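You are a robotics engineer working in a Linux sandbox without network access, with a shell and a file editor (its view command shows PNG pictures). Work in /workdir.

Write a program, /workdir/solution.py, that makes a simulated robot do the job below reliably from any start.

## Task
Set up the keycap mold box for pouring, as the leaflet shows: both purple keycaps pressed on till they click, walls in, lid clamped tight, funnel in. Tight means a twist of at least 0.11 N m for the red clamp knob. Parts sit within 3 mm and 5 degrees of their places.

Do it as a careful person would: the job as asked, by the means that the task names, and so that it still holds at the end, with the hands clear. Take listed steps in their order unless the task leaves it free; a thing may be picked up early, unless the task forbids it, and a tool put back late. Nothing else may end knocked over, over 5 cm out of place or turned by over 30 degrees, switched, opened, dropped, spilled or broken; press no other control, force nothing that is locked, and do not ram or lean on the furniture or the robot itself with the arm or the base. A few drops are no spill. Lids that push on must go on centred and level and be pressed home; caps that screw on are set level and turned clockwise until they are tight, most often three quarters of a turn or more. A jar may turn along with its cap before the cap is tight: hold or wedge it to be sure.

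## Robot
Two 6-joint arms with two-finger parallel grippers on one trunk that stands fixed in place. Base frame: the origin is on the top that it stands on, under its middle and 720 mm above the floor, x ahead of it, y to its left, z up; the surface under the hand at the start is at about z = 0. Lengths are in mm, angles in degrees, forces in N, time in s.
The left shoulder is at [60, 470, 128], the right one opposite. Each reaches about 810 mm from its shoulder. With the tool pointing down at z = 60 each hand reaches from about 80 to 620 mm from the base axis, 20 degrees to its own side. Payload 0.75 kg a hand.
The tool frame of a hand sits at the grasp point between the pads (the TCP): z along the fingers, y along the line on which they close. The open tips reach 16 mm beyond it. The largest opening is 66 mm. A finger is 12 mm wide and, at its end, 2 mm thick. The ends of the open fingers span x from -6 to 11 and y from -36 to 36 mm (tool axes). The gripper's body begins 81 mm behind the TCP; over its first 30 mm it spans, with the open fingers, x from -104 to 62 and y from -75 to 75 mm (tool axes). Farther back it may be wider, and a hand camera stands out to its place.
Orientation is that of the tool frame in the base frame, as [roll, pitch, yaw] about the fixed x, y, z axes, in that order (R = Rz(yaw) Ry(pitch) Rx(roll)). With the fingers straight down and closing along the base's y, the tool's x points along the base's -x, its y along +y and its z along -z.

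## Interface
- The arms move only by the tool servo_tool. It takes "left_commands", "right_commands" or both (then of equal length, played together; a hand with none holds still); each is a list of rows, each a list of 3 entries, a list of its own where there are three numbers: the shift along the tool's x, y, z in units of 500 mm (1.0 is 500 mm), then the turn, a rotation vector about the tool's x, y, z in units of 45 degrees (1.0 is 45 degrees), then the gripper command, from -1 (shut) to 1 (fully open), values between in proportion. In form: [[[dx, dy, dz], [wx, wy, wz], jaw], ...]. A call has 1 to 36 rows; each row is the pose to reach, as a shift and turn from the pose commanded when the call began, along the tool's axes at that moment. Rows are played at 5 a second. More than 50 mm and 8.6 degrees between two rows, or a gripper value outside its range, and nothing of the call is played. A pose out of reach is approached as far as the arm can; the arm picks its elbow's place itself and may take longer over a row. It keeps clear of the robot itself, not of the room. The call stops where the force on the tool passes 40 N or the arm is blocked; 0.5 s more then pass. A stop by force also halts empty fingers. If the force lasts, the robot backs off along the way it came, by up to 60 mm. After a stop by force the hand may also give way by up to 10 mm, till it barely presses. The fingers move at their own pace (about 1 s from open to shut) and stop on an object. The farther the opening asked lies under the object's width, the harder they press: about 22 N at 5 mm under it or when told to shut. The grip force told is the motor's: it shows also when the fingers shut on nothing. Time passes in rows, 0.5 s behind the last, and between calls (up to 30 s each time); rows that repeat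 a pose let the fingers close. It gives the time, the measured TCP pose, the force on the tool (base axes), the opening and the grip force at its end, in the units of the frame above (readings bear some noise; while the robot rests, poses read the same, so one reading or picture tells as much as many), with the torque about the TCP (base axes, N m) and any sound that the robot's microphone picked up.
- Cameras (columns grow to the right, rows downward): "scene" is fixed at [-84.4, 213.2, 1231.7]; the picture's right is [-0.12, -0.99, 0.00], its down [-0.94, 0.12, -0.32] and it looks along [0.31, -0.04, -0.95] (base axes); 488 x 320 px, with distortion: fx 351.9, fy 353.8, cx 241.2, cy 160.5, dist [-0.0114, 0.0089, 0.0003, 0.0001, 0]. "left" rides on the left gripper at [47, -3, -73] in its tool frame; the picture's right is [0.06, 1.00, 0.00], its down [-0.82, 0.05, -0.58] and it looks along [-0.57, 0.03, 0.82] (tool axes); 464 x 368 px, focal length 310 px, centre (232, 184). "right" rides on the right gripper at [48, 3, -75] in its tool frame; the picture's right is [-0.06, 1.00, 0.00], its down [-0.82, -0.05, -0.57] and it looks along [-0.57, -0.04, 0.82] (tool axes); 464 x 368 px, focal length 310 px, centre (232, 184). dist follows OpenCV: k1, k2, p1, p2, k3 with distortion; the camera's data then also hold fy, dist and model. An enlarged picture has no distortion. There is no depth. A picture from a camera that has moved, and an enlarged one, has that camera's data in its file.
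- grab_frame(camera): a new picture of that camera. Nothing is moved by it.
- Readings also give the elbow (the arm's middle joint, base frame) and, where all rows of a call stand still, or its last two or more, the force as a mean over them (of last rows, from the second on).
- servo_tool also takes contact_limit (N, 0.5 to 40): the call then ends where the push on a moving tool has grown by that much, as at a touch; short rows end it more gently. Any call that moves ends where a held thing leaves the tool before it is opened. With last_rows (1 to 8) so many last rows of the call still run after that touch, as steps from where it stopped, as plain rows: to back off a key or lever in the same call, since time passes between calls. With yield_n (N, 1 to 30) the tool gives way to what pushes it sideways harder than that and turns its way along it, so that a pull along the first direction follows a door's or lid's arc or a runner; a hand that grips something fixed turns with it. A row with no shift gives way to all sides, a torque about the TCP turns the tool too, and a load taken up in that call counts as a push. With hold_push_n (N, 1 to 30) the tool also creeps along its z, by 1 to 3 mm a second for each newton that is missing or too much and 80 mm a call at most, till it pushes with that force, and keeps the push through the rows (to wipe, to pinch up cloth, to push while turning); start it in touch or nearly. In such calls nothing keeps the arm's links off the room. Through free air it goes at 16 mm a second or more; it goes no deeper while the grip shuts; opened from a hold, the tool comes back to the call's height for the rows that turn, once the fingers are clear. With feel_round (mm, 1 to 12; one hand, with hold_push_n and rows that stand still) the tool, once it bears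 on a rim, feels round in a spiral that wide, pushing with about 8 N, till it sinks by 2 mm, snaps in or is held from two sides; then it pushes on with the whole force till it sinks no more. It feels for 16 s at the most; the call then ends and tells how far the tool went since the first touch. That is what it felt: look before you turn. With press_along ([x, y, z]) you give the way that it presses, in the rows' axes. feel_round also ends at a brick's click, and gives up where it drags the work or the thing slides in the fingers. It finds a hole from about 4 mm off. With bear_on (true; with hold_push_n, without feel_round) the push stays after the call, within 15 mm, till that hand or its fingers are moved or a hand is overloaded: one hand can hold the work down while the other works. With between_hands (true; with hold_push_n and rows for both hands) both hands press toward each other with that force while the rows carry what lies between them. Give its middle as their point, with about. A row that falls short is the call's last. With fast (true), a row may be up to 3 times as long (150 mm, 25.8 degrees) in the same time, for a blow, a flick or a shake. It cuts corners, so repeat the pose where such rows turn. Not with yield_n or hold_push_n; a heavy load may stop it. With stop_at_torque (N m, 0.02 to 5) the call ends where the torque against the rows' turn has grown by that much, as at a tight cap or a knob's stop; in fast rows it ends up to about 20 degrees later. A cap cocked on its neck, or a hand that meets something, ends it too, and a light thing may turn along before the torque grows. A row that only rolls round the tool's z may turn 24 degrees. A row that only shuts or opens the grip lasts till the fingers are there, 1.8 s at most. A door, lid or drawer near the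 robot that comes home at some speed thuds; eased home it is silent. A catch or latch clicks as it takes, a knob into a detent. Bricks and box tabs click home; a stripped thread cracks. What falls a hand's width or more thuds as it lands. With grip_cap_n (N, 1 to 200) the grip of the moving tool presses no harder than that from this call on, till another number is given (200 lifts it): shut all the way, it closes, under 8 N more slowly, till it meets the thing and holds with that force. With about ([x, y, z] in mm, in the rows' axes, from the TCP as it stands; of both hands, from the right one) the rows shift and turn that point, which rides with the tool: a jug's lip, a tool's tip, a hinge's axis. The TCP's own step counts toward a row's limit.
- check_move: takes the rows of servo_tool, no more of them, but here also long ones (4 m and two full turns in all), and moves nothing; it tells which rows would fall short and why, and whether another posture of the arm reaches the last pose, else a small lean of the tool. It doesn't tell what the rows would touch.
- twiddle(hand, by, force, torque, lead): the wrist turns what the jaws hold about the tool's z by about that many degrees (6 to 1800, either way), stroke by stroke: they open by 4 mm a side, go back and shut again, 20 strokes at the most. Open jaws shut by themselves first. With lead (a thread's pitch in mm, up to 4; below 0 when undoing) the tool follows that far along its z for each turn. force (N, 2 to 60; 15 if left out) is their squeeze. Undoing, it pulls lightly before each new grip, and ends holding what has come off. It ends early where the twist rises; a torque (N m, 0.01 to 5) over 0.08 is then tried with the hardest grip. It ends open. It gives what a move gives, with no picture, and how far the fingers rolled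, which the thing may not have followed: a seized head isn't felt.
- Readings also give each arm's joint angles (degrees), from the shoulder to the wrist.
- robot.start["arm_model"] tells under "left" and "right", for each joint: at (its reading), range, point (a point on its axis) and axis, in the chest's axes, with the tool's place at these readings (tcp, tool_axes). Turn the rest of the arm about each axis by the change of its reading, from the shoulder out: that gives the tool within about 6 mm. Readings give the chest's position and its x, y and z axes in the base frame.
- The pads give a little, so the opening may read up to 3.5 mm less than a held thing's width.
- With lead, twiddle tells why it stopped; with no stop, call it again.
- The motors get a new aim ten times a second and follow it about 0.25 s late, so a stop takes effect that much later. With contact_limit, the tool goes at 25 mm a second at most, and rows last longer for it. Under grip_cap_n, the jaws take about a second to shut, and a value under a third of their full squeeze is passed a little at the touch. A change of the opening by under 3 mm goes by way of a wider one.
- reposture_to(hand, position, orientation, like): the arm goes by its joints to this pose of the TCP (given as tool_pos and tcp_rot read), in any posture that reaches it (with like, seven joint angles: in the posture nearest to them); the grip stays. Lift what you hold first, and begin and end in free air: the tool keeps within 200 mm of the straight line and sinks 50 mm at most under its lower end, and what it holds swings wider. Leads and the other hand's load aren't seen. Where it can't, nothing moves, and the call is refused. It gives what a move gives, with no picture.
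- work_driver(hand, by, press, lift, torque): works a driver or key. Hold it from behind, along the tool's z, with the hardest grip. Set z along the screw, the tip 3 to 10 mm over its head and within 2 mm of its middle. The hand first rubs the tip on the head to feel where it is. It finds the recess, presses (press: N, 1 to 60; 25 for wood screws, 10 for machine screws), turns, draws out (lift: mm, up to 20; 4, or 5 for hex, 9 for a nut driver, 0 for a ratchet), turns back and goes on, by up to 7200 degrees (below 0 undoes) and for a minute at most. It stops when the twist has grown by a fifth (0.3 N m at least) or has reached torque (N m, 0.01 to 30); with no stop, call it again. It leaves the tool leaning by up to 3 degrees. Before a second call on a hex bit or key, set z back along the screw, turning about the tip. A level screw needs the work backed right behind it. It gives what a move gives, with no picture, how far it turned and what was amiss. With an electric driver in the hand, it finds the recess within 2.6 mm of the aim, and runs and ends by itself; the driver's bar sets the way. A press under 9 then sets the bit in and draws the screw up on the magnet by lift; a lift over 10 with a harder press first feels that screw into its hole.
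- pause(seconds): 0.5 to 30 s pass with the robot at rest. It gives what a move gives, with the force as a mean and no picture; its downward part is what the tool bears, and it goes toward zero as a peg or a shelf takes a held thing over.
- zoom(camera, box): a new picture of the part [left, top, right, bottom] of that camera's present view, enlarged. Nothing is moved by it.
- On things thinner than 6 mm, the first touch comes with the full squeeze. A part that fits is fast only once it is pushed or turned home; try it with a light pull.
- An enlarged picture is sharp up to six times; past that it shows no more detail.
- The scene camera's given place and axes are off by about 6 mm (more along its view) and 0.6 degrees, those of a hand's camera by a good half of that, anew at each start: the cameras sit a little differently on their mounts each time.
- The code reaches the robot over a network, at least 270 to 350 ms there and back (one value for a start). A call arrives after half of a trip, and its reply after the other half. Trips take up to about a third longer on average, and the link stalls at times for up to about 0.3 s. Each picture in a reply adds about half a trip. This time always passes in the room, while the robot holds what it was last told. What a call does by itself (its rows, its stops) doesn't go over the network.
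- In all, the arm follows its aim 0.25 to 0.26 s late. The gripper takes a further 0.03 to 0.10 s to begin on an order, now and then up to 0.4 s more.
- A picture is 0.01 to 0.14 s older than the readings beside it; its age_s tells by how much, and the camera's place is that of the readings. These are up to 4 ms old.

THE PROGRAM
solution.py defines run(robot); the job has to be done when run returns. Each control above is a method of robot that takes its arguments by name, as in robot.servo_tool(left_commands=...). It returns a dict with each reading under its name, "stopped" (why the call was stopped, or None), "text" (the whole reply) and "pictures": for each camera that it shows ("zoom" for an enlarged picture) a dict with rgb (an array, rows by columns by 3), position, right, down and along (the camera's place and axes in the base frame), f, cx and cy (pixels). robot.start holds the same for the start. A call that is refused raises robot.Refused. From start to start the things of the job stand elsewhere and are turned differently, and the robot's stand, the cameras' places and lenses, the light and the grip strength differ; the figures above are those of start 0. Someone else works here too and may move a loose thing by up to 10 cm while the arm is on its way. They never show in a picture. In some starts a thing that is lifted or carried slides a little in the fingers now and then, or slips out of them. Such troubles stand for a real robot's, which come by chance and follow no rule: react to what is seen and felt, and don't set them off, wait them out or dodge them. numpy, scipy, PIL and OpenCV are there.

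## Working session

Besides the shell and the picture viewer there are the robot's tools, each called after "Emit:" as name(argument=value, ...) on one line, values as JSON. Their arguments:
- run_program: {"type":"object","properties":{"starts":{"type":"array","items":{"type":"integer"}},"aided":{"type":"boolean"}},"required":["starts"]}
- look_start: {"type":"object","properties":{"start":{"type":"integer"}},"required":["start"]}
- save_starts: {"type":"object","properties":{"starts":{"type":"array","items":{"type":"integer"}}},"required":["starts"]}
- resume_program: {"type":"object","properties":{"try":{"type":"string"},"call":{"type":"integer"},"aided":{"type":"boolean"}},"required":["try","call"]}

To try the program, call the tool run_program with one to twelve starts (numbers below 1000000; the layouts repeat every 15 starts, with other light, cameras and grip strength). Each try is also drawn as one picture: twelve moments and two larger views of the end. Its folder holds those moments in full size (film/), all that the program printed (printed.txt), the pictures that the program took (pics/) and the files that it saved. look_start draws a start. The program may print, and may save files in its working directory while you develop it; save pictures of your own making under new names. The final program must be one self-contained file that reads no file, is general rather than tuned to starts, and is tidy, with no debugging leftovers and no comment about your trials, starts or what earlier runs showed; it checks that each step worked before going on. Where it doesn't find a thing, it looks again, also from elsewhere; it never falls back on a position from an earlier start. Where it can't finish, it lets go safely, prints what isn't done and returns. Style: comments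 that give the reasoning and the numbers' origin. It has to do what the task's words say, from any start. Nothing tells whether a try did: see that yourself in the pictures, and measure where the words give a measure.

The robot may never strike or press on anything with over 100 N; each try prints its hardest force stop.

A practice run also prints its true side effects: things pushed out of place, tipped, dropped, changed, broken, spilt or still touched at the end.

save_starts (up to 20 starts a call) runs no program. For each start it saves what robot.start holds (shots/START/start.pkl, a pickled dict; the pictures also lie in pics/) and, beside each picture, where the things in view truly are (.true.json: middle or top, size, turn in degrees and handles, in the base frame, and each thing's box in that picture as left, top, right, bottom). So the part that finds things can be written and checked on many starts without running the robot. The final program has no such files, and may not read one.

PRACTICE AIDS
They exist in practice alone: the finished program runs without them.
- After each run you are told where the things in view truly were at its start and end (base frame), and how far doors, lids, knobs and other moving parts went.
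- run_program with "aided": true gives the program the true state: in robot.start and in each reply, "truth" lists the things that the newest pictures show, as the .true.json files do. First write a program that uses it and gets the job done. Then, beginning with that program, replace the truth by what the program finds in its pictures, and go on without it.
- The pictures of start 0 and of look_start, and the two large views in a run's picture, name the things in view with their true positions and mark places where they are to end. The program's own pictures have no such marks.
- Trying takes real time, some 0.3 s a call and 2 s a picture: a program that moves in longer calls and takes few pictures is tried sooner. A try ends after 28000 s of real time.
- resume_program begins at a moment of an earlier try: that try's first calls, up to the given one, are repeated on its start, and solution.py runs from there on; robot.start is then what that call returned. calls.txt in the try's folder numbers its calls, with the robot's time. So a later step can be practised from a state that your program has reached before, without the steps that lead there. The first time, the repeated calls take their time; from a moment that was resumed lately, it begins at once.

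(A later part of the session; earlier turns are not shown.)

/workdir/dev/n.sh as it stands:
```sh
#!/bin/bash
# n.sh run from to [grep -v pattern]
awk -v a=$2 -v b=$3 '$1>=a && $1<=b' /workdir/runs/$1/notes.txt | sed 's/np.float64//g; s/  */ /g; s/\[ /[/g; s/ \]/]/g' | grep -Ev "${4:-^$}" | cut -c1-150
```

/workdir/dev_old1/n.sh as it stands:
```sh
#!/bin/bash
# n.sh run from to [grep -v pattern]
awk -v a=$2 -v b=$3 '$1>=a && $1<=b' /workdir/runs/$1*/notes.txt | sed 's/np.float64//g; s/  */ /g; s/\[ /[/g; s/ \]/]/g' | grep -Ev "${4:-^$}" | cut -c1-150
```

Emit:
run_program(starts=[100,101,106,109,111,115,112,113,114,121], aided=true)

```text
start 100: the program ran to its end; ended at 1574 s after 787 calls; force stops 0; side effects: none; picture: runs/024_start100/film.png
truly, at the start (base frame, mm): mold box base middle [159.0, 1.0, 38.0], turned -5.0 degrees; long mold wall middle [335.0, 370.0, 24.0], turned -90.0 degrees; short mold wall middle [335.0, 278.0, 24.0], turned -90.0 degrees; long mold wall middle [280.0, 370.0, 24.0], turned -90.0 degrees; short mold wall middle [280.0, 278.0, 24.0], turned -90.0 degrees; white mold lid middle [315.0, -63.0, 18.0], turned -90.0 degrees; yellow pouring funnel middle [382.0, 160.0, 28.0], turned -169.0 degrees; purple master keycap middle [180.0, 174.0, 15.0], turned 155.0 degrees; red clamp knob middle [127.0, -127.0, 7.0], turned -75.0 degrees; purple master keycap middle [67.0, 277.0, 8.0], turned 180.0 degrees; red clamp knob middle [242.0, -179.0, 7.0], turned 166.0 degrees; mold box kit board middle [275.0, 140.0, 11.0], turned -90.0 degrees; leaflet middle [559.0, 438.0, 133.0], turned -84.0 degrees; folded purple t-shirt middle [320.0, -331.0, 31.0], turned -89.0 degrees; folded purple t-shirt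 middle [314.0, -326.0, 10.0], turned -91.0 degrees; teal t-shirt middle [556.0, -339.0, 28.0]
truly, at the end (base frame, mm): mold box base middle [135.0, -7.0, 37.0], turned -6.0 degrees; long mold wall middle [138.0, 17.0, 35.0], turned 174.0 degrees; white mold lid middle [134.0, -6.0, 55.0], turned 174.0 degrees; yellow pouring funnel middle [382.0, 160.0, 28.0], turned -169.0 degrees; purple master keycap middle [151.0, -9.0, 30.0], turned 173.0 degrees; red clamp knob middle [202.0, -14.0, 69.0], turned -166.0 degrees; purple master keycap middle [121.0, -5.0, 29.0], turned -96.0 degrees; red clamp knob middle [66.0, 1.0, 63.0], turned 160.0 degrees; orange t-shirt middle [308.0, 618.0, 28.0]; folded purple t-shirt middle [320.0, -331.0, 31.0], turned -89.0 degrees; folded purple t-shirt middle [314.0, -326.0, 10.0], turned -91.0 degrees
! the fingers didn't close on the knob as they should; ! the knob wasn't where it had been; ! there is no room for a hand at the knob; Stopped, as there is no room for a hand at the knob. Not done: knobs tight, funnel in place

start 101: the program ran to its end; ended at 1680 s after 809 calls; force stops 0; side effects: none; picture: runs/024_start101/film.png
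truly, at the start (base frame, mm): mold box base middle [139.0, 234.0, 37.0], turned -104.0 degrees; long mold wall middle [353.0, 236.0, 24.0], turned -91.0 degrees; short mold wall middle [351.0, 144.0, 24.0], turned -91.0 degrees; long mold wall middle [298.0, 237.0, 24.0], turned -91.0 degrees; short mold wall middle [296.0, 145.0, 24.0], turned -91.0 degrees; white mold lid middle [326.0, -196.0, 18.0], turned -91.0 degrees; yellow pouring funnel middle [154.0, -190.0, 21.0], turned -96.0 degrees; purple master keycap middle [341.0, 344.0, 8.0], turned 152.0 degrees; red clamp knob middle [222.0, 93.0, 14.0], turned 141.0 degrees; purple master keycap middle [219.0, -10.0, 15.0], turned 4.0 degrees; red clamp knob middle [358.0, 64.0, 14.0], turned 99.0 degrees; folded purple t-shirt middle [321.0, -431.0, 31.0], turned -89.0 degrees; folded purple t-shirt middle [314.0, -426.0, 10.0], turned -91.0 degrees; teal t-shirt middle [556.0, -439.0, 28.0]; leaflet middle [525.0, 440.0, 133.0], turned -90.0 degrees; orange t-shirt middle [308.0, 519.0, 28.0]
truly, at the end (base frame, mm): mold box base middle [131.0, 235.0, 37.0], turned -104.0 degrees; white mold lid middle [129.0, 235.0, 54.0], turned 76.0 degrees; yellow pouring funnel middle [127.0, 234.0, 66.0], turned -13.0 degrees; red clamp knob middle [145.0, 301.0, 66.0], turned 118.0 degrees; red clamp knob middle [113.0, 169.0, 63.0], turned 142.0 degrees; orange t-shirt middle [308.0, 519.0, 28.0]; folded purple t-shirt middle [321.0, -431.0, 31.0], turned -89.0 degrees; folded purple t-shirt middle [314.0, -426.0, 10.0], turned -91.0 degrees; leaflet middle [525.0, 440.0, 133.0], turned -90.0 degrees
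The mold box is ready for pouring.

start 106: the program ran to its end; ended at 1496 s after 742 calls; force stops 0; side effects: none; picture: runs/024_start106/film.png
truly, at the start (base frame, mm): mold box base middle [243.0, 150.0, 40.0], turned 82.0 degrees; long mold wall middle [332.0, 374.0, 24.0], turned -90.0 degrees; short mold wall middle [332.0, 282.0, 24.0], turned -90.0 degrees; long mold wall middle [277.0, 374.0, 24.0], turned -90.0 degrees; short mold wall middle [277.0, 282.0, 24.0], turned -90.0 degrees; white mold lid middle [312.0, -58.0, 18.0], turned -90.0 degrees; yellow pouring funnel middle [359.0, 99.0, 28.0], turned -73.0 degrees; purple master keycap middle [360.0, 344.0, 15.0], turned 130.0 degrees; red clamp knob middle [176.0, 26.0, 14.0], turned -153.0 degrees; purple master keycap middle [433.0, 190.0, 8.0], turned -163.0 degrees; red clamp knob middle [340.0, 217.0, 14.0], turned -128.0 degrees; folded purple t-shirt middle [321.0, -331.0, 31.0], turned -89.0 degrees; folded purple t-shirt middle [314.0, -326.0, 10.0], turned -91.0 degrees; leaflet middle [523.0, 465.0, 133.0], turned -89.0 degrees; teal t-shirt middle [556.0, -339.0, 28.0]; orange t-shirt middle [308.0, 619.0, 28.0]
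truly, at the end (base frame, mm): mold box base middle [248.0, 148.0, 40.0], turned 78.0 degrees; long mold wall middle [225.0, 152.0, 38.0], turned -102.0 degrees; white mold lid middle [249.0, 147.0, 58.0], turned -102.0 degrees; yellow pouring funnel middle [250.0, 146.0, 70.0], turned -22.0 degrees; purple master keycap middle [245.0, 133.0, 33.0], turned 167.0 degrees; red clamp knob middle [235.0, 81.0, 68.0], turned 107.0 degrees; red clamp knob middle [262.0, 214.0, 68.0], turned -60.0 degrees; orange t-shirt middle [308.0, 619.0, 28.0]; folded purple t-shirt middle [321.0, -331.0, 31.0], turned -89.0 degrees; leaflet middle [523.0, 465.0, 133.0], turned -89.0 degrees; folded purple t-shirt middle [314.0, -326.0, 10.0], turned -91.0 degrees
The mold box is ready for pouring.

start 109: the program ran to its end; ended at 982 s after 406 calls; force stops 0; side effects: none; picture: runs/024_start109/film.png
truly, at the start (base frame, mm): mold box base middle [307.0, 119.0, 40.0], turned 6.0 degrees; long mold wall middle [335.0, 370.0, 24.0], turned -90.0 degrees; short mold wall middle [335.0, 278.0, 24.0], turned -90.0 degrees; long mold wall middle [280.0, 370.0, 24.0], turned -90.0 degrees; short mold wall middle [280.0, 278.0, 24.0], turned -90.0 degrees; white mold lid middle [315.0, -63.0, 18.0], turned -90.0 degrees; yellow pouring funnel middle [151.0, 148.0, 21.0], turned -165.0 degrees; purple master keycap middle [91.0, 279.0, 8.0], turned -53.0 degrees; red clamp knob middle [167.0, -133.0, 14.0], turned 115.0 degrees; purple master keycap middle [363.0, 225.0, 15.0], turned 83.0 degrees; red clamp knob middle [460.0, 179.0, 7.0], turned -177.0 degrees; folded purple t-shirt middle [321.0, -331.0, 31.0], turned -89.0 degrees; leaflet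 middle [549.0, 447.0, 133.0], turned -88.0 degrees; folded purple t-shirt middle [314.0, -326.0, 10.0], turned -91.0 degrees; teal t-shirt middle [556.0, -339.0, 28.0]; orange t-shirt middle [308.0, 619.0, 28.0]
truly, at the end (base frame, mm): mold box base middle [307.0, 118.0, 40.0], turned 6.0 degrees; long mold wall middle [310.0, 94.0, 38.0], turned -174.0 degrees; short mold wall middle [313.0, 264.0, 16.0], turned 12.0 degrees; long mold wall middle [305.0, 142.0, 38.0], turned -174.0 degrees; short mold wall middle [351.0, 123.0, 38.0], turned -84.0 degrees; white mold lid middle [315.0, -63.0, 18.0], turned -90.0 degrees; yellow pouring funnel middle [151.0, 148.0, 21.0], turned -165.0 degrees; red clamp knob middle [167.0, -134.0, 14.0], turned 115.0 degrees; purple master keycap middle [322.0, 120.0, 33.0], turned 96.0 degrees; red clamp knob middle [460.0, 179.0, 7.0], turned -177.0 degrees; orange t-shirt middle [308.0, 619.0, 28.0]
! the left arm was stopped on its way (stopped in row 21 (left hand): the held thing left th; ! no grasp takes the short wall to its place; ! the short wall isn't where it was; ! the short wall isn't where it was; ! no grasp takes the short wall to its place; ! the short wall isn't where it was; ! no grasp takes the short wall to its place; ! the short wall isn't where it was; ! the short wall isn't where it was; Stopped, as the short wall isn't where it was. Not done: short wall in place, lid in place, knob in place, knob in place, knobs tight, funnel in place

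start 111: the program ran to its end; ended at 1442 s after 702 calls; force stops 0; side effects: none; picture: runs/024_start111/film.png
truly, at the start (base frame, mm): mold box base middle [107.0, 215.0, 38.0], turned 80.0 degrees; long mold wall middle [288.0, 437.0, 24.0], turned -90.0 degrees; short mold wall middle [289.0, 345.0, 24.0], turned -90.0 degrees; long mold wall middle [233.0, 437.0, 24.0], turned -90.0 degrees; short mold wall middle [234.0, 345.0, 24.0], turned -90.0 degrees; white mold lid middle [269.0, 4.0, 18.0], turned -90.0 degrees; yellow pouring funnel middle [139.0, -122.0, 21.0], turned 113.0 degrees; purple master keycap middle [403.0, 145.0, 8.0], turned 174.0 degrees; red clamp knob middle [309.0, 168.0, 14.0], turned 52.0 degrees; purple master keycap middle [320.0, 467.0, 15.0], turned 103.0 degrees; red clamp knob middle [79.0, 40.0, 7.0], turned 134.0 degrees; teal t-shirt middle [506.0, -289.0, 28.0]; folded purple t-shirt middle [271.0, -281.0, 31.0], turned -89.0 degrees; folded purple t-shirt middle [264.0, -276.0, 10.0], turned -91.0 degrees; mold box kit board middle [229.0, 207.0, 11.0], turned -90.0 degrees; leaflet middle [475.0, 590.0, 133.0], turned -90.0 degrees
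truly, at the end (base frame, mm): mold box base middle [100.0, 213.0, 37.0], turned 77.0 degrees; white mold lid middle [97.0, 212.0, 55.0], turned -103.0 degrees; yellow pouring funnel middle [96.0, 213.0, 67.0], turned 163.0 degrees; red clamp knob middle [82.0, 147.0, 65.0], turned 114.0 degrees; red clamp knob middle [112.0, 279.0, 66.0], turned 136.0 degrees; orange t-shirt middle [258.0, 669.0, 28.0]; leaflet middle [475.0, 590.0, 133.0], turned -90.0 degrees; folded purple t-shirt middle [271.0, -281.0, 31.0], turned -89.0 degrees
The mold box is ready for pouring.

start 115: the program ran to its end; ended at 1571 s after 812 calls; force stops 0; side effects: none; picture: runs/024_start115/film.png
truly, at the start (base frame, mm): mold box base middle [159.0, 1.0, 38.0], turned -5.0 degrees; long mold wall middle [335.0, 370.0, 24.0], turned -90.0 degrees; short mold wall middle [335.0, 278.0, 24.0], turned -90.0 degrees; long mold wall middle [280.0, 370.0, 24.0], turned -90.0 degrees; short mold wall middle [280.0, 278.0, 24.0], turned -90.0 degrees; white mold lid middle [315.0, -63.0, 18.0], turned -90.0 degrees; yellow pouring funnel middle [382.0, 160.0, 28.0], turned -169.0 degrees; purple master keycap middle [180.0, 174.0, 15.0], turned 155.0 degrees; red clamp knob middle [127.0, -127.0, 7.0], turned -75.0 degrees; purple master keycap middle [67.0, 277.0, 8.0], turned 180.0 degrees; red clamp knob middle [242.0, -179.0, 7.0], turned 166.0 degrees; leaflet middle [559.0, 438.0, 133.0], turned -84.0 degrees; mold box kit board middle [275.0, 140.0, 11.0], turned -90.0 degrees; folded purple t-shirt middle [320.0, -331.0, 31.0], turned -89.0 degrees; folded purple t-shirt middle [314.0, -326.0, 10.0], turned -91.0 degrees; orange t-shirt middle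 [308.0, 618.0, 28.0]
truly, at the end (base frame, mm): mold box base middle [138.0, -2.0, 37.0], turned -11.0 degrees; long mold wall middle [142.0, 21.0, 35.0], turned 169.0 degrees; white mold lid middle [136.0, -2.0, 55.0], turned 169.0 degrees; yellow pouring funnel middle [383.0, 160.0, 28.0], turned -169.0 degrees; purple master keycap middle [123.0, 1.0, 29.0], turned -101.0 degrees; red clamp knob middle [70.0, 11.0, 63.0], turned 17.0 degrees; red clamp knob middle [203.0, -15.0, 74.0], turned 81.0 degrees; orange t-shirt middle [308.0, 618.0, 28.0]; folded purple t-shirt middle [320.0, -331.0, 31.0], turned -89.0 degrees; folded purple t-shirt middle [314.0, -326.0, 10.0], turned -91.0 degrees
! the fingers didn't close on the knob as they should; ! the knob wasn't where it had been; ! there is no room for a hand at the knob; Stopped, as there is no room for a hand at the knob. Not done: knobs tight, funnel in place

start 112: the program ran to its end; ended at 1520 s after 742 calls; force stops 0; side effects: none; picture: runs/024_start112/film.png
truly, at the start (base frame, mm): mold box base middle [224.0, 78.0, 39.0], turned 14.0 degrees; long mold wall middle [329.0, 345.0, 24.0], turned -87.0 degrees; short mold wall middle [333.0, 253.0, 24.0], turned -87.0 degrees; long mold wall middle [274.0, 343.0, 24.0], turned -87.0 degrees; short mold wall middle [278.0, 251.0, 24.0], turned -87.0 degrees; white mold lid middle [328.0, -88.0, 18.0], turned -87.0 degrees; yellow pouring funnel middle [209.0, -113.0, 21.0], turned -179.0 degrees; purple master keycap middle [275.0, 412.0, 15.0], turned 20.0 degrees; red clamp knob middle [235.0, 216.0, 14.0], turned -177.0 degrees; purple master keycap middle [301.0, 457.0, 8.0], turned -30.0 degrees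; red clamp knob middle [363.0, 54.0, 14.0], turned -26.0 degrees; mold box kit board middle [279.0, 113.0, 11.0], turned -87.0 degrees; leaflet middle [553.0, 437.0, 133.0], turned -84.0 degrees; orange t-shirt middle [308.0, 618.0, 28.0]; folded purple t-shirt middle [320.0, -331.0, 31.0], turned -89.0 degrees; folded purple t-shirt middle [314.0, -326.0, 10.0], turned -91.0 degrees
truly, at the end (base frame, mm): mold box base middle [222.0, 77.0, 39.0], turned 8.0 degrees; white mold lid middle [222.0, 78.0, 57.0], turned 8.0 degrees; yellow pouring funnel middle [222.0, 78.0, 69.0], turned -143.0 degrees; red clamp knob middle [154.0, 67.0, 66.0], turned -90.0 degrees; purple master keycap middle [207.0, 74.0, 31.0], turned -82.0 degrees; red clamp knob middle [289.0, 87.0, 68.0], turned -139.0 degrees; orange t-shirt middle [308.0, 618.0, 28.0]; folded purple t-shirt middle [320.0, -331.0, 31.0], turned -89.0 degrees; folded purple t-shirt middle [314.0, -326.0, 10.0], turned -91.0 degrees
! the knob isn't where it was; The mold box is ready for pouring.

start 113: the program ran to its end; ended at 1814 s after 929 calls; force stops 0; side effects: none; picture: runs/024_start113/film.png
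truly, at the start (base frame, mm): mold box base middle [160.0, 141.0, 38.0], turned 170.0 degrees; long mold wall middle [335.0, 370.0, 24.0], turned -90.0 degrees; short mold wall middle [335.0, 278.0, 24.0], turned -90.0 degrees; long mold wall middle [280.0, 370.0, 24.0], turned -90.0 degrees; short mold wall middle [280.0, 278.0, 24.0], turned -90.0 degrees; white mold lid middle [315.0, -62.0, 18.0], turned -90.0 degrees; yellow pouring funnel middle [378.0, 145.0, 28.0], turned 22.0 degrees; purple master keycap middle [232.0, 264.0, 15.0], turned -76.0 degrees; red clamp knob middle [169.0, -24.0, 14.0], turned 85.0 degrees; purple master keycap middle [175.0, 423.0, 15.0], turned 80.0 degrees; red clamp knob middle [206.0, -183.0, 7.0], turned -28.0 degrees; folded purple t-shirt middle [321.0, -331.0, 31.0], turned -89.0 degrees; folded purple t-shirt middle [314.0, -326.0, 10.0], turned -91.0 degrees; teal t-shirt middle [556.0, -339.0, 28.0]; leaflet middle [528.0, 534.0, 133.0], turned -91.0 degrees; orange t-shirt middle [308.0, 619.0, 28.0]
truly, at the end (base frame, mm): mold box base middle [158.0, 135.0, 38.0], turned 157.0 degrees; long mold wall middle [149.0, 113.0, 35.0], turned 157.0 degrees; white mold lid middle [156.0, 135.0, 56.0], turned -23.0 degrees; yellow pouring funnel middle [156.0, 134.0, 68.0], turned -121.0 degrees; red clamp knob middle [94.0, 162.0, 62.0], turned 28.0 degrees; red clamp knob middle [219.0, 109.0, 69.0], turned 139.0 degrees; orange t-shirt middle [308.0, 619.0, 28.0]; leaflet middle [528.0, 534.0, 133.0], turned -91.0 degrees
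! the keycap isn't where it was; The mold box is ready for pouring.

start 114: the program ran to its end; ended at 1510 s after 768 calls; force stops 0; side effects: none; picture: runs/024_start114/film.png
truly, at the start (base frame, mm): mold box base middle [284.0, 123.0, 40.0], turned -91.0 degrees; long mold wall middle [349.0, 352.0, 24.0], turned -91.0 degrees; short mold wall middle [347.0, 260.0, 24.0], turned -91.0 degrees; long mold wall middle [294.0, 353.0, 24.0], turned -91.0 degrees; short mold wall middle [292.0, 261.0, 24.0], turned -91.0 degrees; white mold lid middle [320.0, -80.0, 18.0], turned -91.0 degrees; yellow pouring funnel middle [200.0, 57.0, 28.0], turned 6.0 degrees; purple master keycap middle [358.0, 58.0, 15.0], turned -162.0 degrees; red clamp knob middle [117.0, 24.0, 7.0], turned -51.0 degrees; purple master keycap middle [396.0, 413.0, 15.0], turned 155.0 degrees; red clamp knob middle [263.0, -65.0, 14.0], turned 24.0 degrees; folded purple t-shirt middle [321.0, -331.0, 31.0], turned -89.0 degrees; folded purple t-shirt middle [314.0, -326.0, 10.0], turned -91.0 degrees; teal t-shirt middle [556.0, -339.0, 28.0]; leaflet middle [537.0, 526.0, 133.0], turned -87.0 degrees; orange t-shirt middle [308.0, 619.0, 28.0]
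truly, at the end (base frame, mm): mold box base middle [290.0, 124.0, 40.0], turned -91.0 degrees; long mold wall middle [266.0, 124.0, 38.0], turned 89.0 degrees; white mold lid middle [291.0, 123.0, 58.0], turned -91.0 degrees; yellow pouring funnel middle [292.0, 122.0, 70.0], turned 7.0 degrees; red clamp knob middle [289.0, 56.0, 68.0], turned 157.0 degrees; purple master keycap middle [290.0, 109.0, 33.0], turned 0.0 degrees; red clamp knob middle [291.0, 192.0, 68.0], turned 139.0 degrees; orange t-shirt middle [308.0, 619.0, 28.0]; leaflet middle [537.0, 526.0, 133.0], turned -87.0 degrees; folded purple t-shirt middle [321.0, -331.0, 31.0], turned -89.0 degrees; folded purple t-shirt middle [314.0, -326.0, 10.0], turned -91.0 degrees
The mold box is ready for pouring.

start 121: the program ran to its end; ended at 1737 s after 858 calls; force stops 0; side effects: none; picture: runs/024_start121/film.png
truly, at the start (base frame, mm): mold box base middle [243.0, 150.0, 40.0], turned 82.0 degrees; long mold wall middle [332.0, 374.0, 24.0], turned -90.0 degrees; short mold wall middle [332.0, 282.0, 24.0], turned -90.0 degrees; long mold wall middle [277.0, 374.0, 24.0], turned -90.0 degrees; short mold wall middle [277.0, 282.0, 24.0], turned -90.0 degrees; white mold lid middle [312.0, -58.0, 18.0], turned -90.0 degrees; yellow pouring funnel middle [359.0, 99.0, 28.0], turned -73.0 degrees; purple master keycap middle [360.0, 344.0, 15.0], turned 130.0 degrees; red clamp knob middle [176.0, 26.0, 14.0], turned -153.0 degrees; purple master keycap middle [433.0, 190.0, 8.0], turned -163.0 degrees; red clamp knob middle [340.0, 217.0, 14.0], turned -128.0 degrees; folded purple t-shirt middle [321.0, -331.0, 31.0], turned -89.0 degrees; folded purple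 t-shirt middle [314.0, -326.0, 10.0], turned -91.0 degrees; teal t-shirt middle [556.0, -339.0, 28.0]; leaflet middle [523.0, 465.0, 133.0], turned -89.0 degrees; orange t-shirt middle [308.0, 619.0, 28.0]
truly, at the end (base frame, mm): mold box base middle [205.0, 163.0, 40.0], turned 44.0 degrees; long mold wall middle [189.0, 180.0, 38.0], turned -137.0 degrees; white mold lid middle [205.0, 162.0, 58.0], turned -137.0 degrees; yellow pouring funnel middle [206.0, 161.0, 70.0], turned -4.0 degrees; red clamp knob middle [156.0, 116.0, 68.0], turned 101.0 degrees; red clamp knob middle [255.0, 210.0, 68.0], turned -126.0 degrees; orange t-shirt middle [308.0, 619.0, 28.0]; folded purple t-shirt middle [321.0, -331.0, 31.0], turned -89.0 degrees; leaflet middle [523.0, 465.0, 133.0], turned -89.0 degrees; folded purple t-shirt middle [314.0, -326.0, 10.0], turned -91.0 degrees
The mold box is ready for pouring.
```

```bash
cd /workdir; g(){ dev/n.sh $1 $2 $3 | grep -E " knob [01] |stroke|TRUE rel|drawing|TROUB|gripped" | awk '/ knob |drawing|TROUB/{print ""; print; n=0} /TRUE/{for(i=1;i<=NF;i++) if($i=="base") printf "%s%s%s ", $(i+1),$(i+2),$(i+4)}' | cut -c1-200; }; g 024_start100 500 1200; echo; echo ======; g 024_start121 480 1200
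```

```text
504 knob 1 right -115 -60 6.85 [(1849.5788607254317), 0]

504 drawing the mold -115 -60 [91.72 -0.4 0.]

518 knob 1 right -125 -50 7.15 [(1849.5788607254317), 0]
[159.0,-2.0,-4.0 [159.0,-2.0,-3.0 [158.0,-2.0,-3.0 [157.0,-2.0,-3.0 [157.0,-2.0,-4.0 [156.0,-2.0,-3.0 
566 knob 1 right -115 -60 5.76 [(1849.5788607254317), (447.4537834101362)]

566 drawing the mold -115 -60 [88.04 0.45 0.]

580 knob 1 right -120 -55 6.05 [(1849.5788607254317), (447.4537834101362)]
[155.0,-2.0,-4.0 [155.0,-2.0,-3.0 [154.0,-2.0,-5.0 [154.0,-2.0,-4.0 [153.0,-2.0,-4.0 [152.0,-2.0,-5.0 
626 knob 1 right -110 -65 4.75 [(1849.5788607254317), (833.6480516863649)]

626 drawing the mold -110 -65 [84.78 1.31 0.]

640 knob 1 right -120 -55 5.13 [(1849.5788607254317), (833.6480516863649)]
[151.0,-2.0,-5.0 [151.0,-2.0,-5.0 [151.0,-2.0,-6.0 [150.0,-3.0,-4.0 [149.0,-3.0,-5.0 [149.0,-3.0,-5.0 
692 knob 1 right -110 -70 4.27 [(1849.5788607254317), (1220.125249313723)]

692 drawing the mold -110 -70 [81.31 1.59 0.]

706 knob 1 right -115 -60 4.06 [(1849.5788607254317), (1220.125249313723)]

706 drawing the mold -115 -60 [81.31 2.07 0.]

720 knob 1 right -115 -60 4.17 [(1849.5788607254317), (1220.125249313723)]

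720 drawing the mold -115 -60 [81.08 2.91 0.]

734 knob 1 right -115 -60 4.13 [(1849.5788607254317), (1220.125249313723)]

734 drawing the mold -115 -60 [81.15 3.96 0.]
[145.0,0.0,-10.0 [139.0,-1.0,-12.0 
768 TROUBLE the fingers didn't close on the knob as they should

773 knob 1 right -115 -55 3.7 [(1849.5788607254317), (1328.931340443023)]

786 TROUBLE the knob wasn't where it had been

786 TROUBLE there is no room for a hand at the knob

======
[244.0,149.0,82.0 [244.0,149.0,82.0 [244.0,149.0,82.0 [244.0,149.0,82.0 [244.0,148.0,82.0 [244.0,148.0,82.0 [244.0,148.0,82.0 [244.0,148.0,82.0 [244.0,148.0,82.0 [244.0,148.0,82.0 [244.0,148.0,82.0 [2
576 knob 0 left -160 160 5.73 [0, 0]
[245.0,147.0,82.0 [244.0,148.0,83.0 [244.0,149.0,83.0 
618 knob 0 left -160 160 3.58 [(958.4131679883471), 0]
[243.0,149.0,84.0 [244.0,150.0,83.0 [245.0,150.0,83.0 
652 knob 1 left -160 160 6.89 [(1850.0101682810232), 0]
[244.0,150.0,83.0 [245.0,150.0,83.0 [244.0,150.0,83.0 
688 knob 1 left -160 160 4.09 [(1850.0101682810232), (959.386519689279)]
[244.0,151.0,83.0 [244.0,151.0,82.0 [244.0,149.0,83.0 
715 knob 0 left -160 160 1.52 [(1850.0101682810232), (1849.593715221327)]
[203.0,164.0,45.0 
732 knob 0 left -160 160 0.42 [(2166.9300115637884), (1849.593715221327)]
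[204.0,164.0,44.0 
753 knob 1 left -160 160 1.92 [(2169.3719826762863), (1849.593715221327)]
[205.0,164.0,44.0 [204.0,164.0,44.0 
776 knob 1 left -160 160 1.39 [(2169.3719826762863), (2244.0176279122707)]
[204.0,163.0,44.0 
802 knob 0 left -160 160 0.98 [(2169.3719826762863), (2258.392565371068)]
[205.0,163.0,44.0 [205.0,163.0,43.0 [205.0,163.0,43.0 [205.0,163.0,43.0 [205.0,163.0,43.0 
```

```bash
cd /workdir; dev/n.sh 024_start109 255 345 "short [01]|level|free|leaning" | head -60
```

```text
255 down 16.0 0.0 False [0.44 15.58] [1.0, -1.7, 3.4]
256 down 11.0 0.0 False [0.47 11.49] [1.9, -1.3, 4.2]
257 down 6.0 0.0 False [0.64 6.4] [1.4, -0.4, 4.1]
258 down 4.0 0.0 False [0.53 4.41] [1.3, 0.0, 3.5]
259 down 2.0 0.0 False [0.39 2.42] [0.8, -0.3, 4.0]
260 down 0.0 0.0 False [0.74 0.53] [1.4, -1.2, 5.1]
261 down -2.0 0.0 True [0.42 0.42] [1.3, -0.4, 9.4]
261 TRUE rel [0.47 -24.18 31.] yaw -180.0 tilt 1 base [307.0, 118.0, 40.0] 6.0 0 est rel [-0.43 -23.68 31.42]
262 down -4.0 0.0 True [0.19 0.22] [0.9, 1.3, 9.4]
262 TRUE rel [0.47 -24.18 31.] yaw -180.0 tilt 0 base [307.0, 118.0, 40.0] 6.0 0 est rel [-0.32 -23.88 31.22]
263 down -6.0 0.0 True [0.54 0.11] [-0.8, 2.6, 15.0]
263 TRUE rel [0.47 -24.18 31.] yaw -180.0 tilt 0 base [307.0, 118.0, 40.0] 6.0 0 est rel [-0.45 -24.3 31.11]
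269 v078 located 0.84
269 in place 0.72 237 [-0.01 -0.27 -0.17 0.56 -0.05 -0.02]
269 v079 after
269 ===== short wall
271 v080 short wall [(0.5), (0.67)]
272 v081 short wall [(0.82), (0.62)]
272 earlier 0.71 0.06 new 0.83 0.14
276 v082 close 0.68
276 v083 short wall [(0.74)]
276 earlier 0.68 0.24 new 0.68 0.24
276 pick short wall left 1.5 score 0.68 lean 0.24 tilt 0.24 height -0.63 [0.14 -0.06 0.01 0.1 0.01 0.2]
276 TRUE [335.0, 277.0, 24.0] -90.0 0 est-true [-3.1 1.06 -0.54]
282 at [-0.27 0.33 -0.61 0.23 0.22 0.08]
283 grip 3.9 32.8 [0.04 -0.16 -0.52 0.12 0.13 0.09]
286 in hand 0.89 190 [-0.7 -0.15 1.21 0.01 -0.24 -0.12] opening 3.9
286 slid? 0.93 190 [-0.78 -0.14 1.43 0.01 -0.2 -0.12]
286 v084 held 0.89
286 TRUE rel [45.36 154.1 80.] yaw -96.0 tilt 0 base [307.0, 118.0, 40.0] 6.0 0 est rel [44.04 154.32 79.44]
287 HEARD thud
287 STOP stopped in row 21 (left hand): the held thing left the tool; the commanded pose is now the measured one
287 TROUBLE the left arm was stopped on its way (stopped in row 21 (left hand): the held thing left the tool; the commanded pose is now the measured o
291 v085 located 0.84
291 in place 0.0 172 [0. 0.01 2.85 -0.01 -0. -0.03]
291 v086 after
293 v087 located 0.78
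293 in place 0.43 115 [0.09 -0. -0.74 0. 0.22 0.09]
293 v088 after
306 v089 where lost
308 v090 short wall [(0.67)]
309 v091 short wall [(0.79)]
311 v092 short wall [(0.68), (0.55)]
312 v093 short wall [(0.63), (0.57)]
312 earlier 0.65 0.06 new 0.66 0.06
316 v094 close 0.68
316 v095 short wall [(0.58), (0.8)]
317 v096 short wall [(0.64), (0.65)]
317 earlier 0.7 0.09 new 0.7 0.09
317 pick short wall left 1.3 score 0.7 lean 0.09 tilt 0.09 height -0.4 [-0.38 0.22 -0.1 0.02 0. 0.12]
317 TRUE [280.0, 277.0, 24.0] -90.0 0 est-true [-3.2 1.58 -0.37]
323 at [0.64 0.85 0.15 -0.02 0.08 0.22]
324 grip 3.9 33.0 [0.34 0.65 0.15 -0.02 0.08 0.12]
327 in hand 0.8 191 [-1.05 -0.01 1.51 0.08 -0.27 -0.24] opening 3.9
327 slid? 0.83 194 [-1.2 0.01 1.85 0.08 -0.11 -0.22]
327 v097 held 0.80
327 TRUE rel [-10.34 159.96 79.] yaw -95.0 tilt 0 base [307.0, 118.0, 40.0] 6.0 0 est rel [-11.69 161.37 78.23]
329 in hand 0.83 192 [-0.05 -0.02 0.19 -0.01 -0.04 0.] opening 3.9
329 slid? 0.83 192 [-0.13 -0.01 0.48 -0.01 -0.01 0.]
329 v098 held 0.83
```

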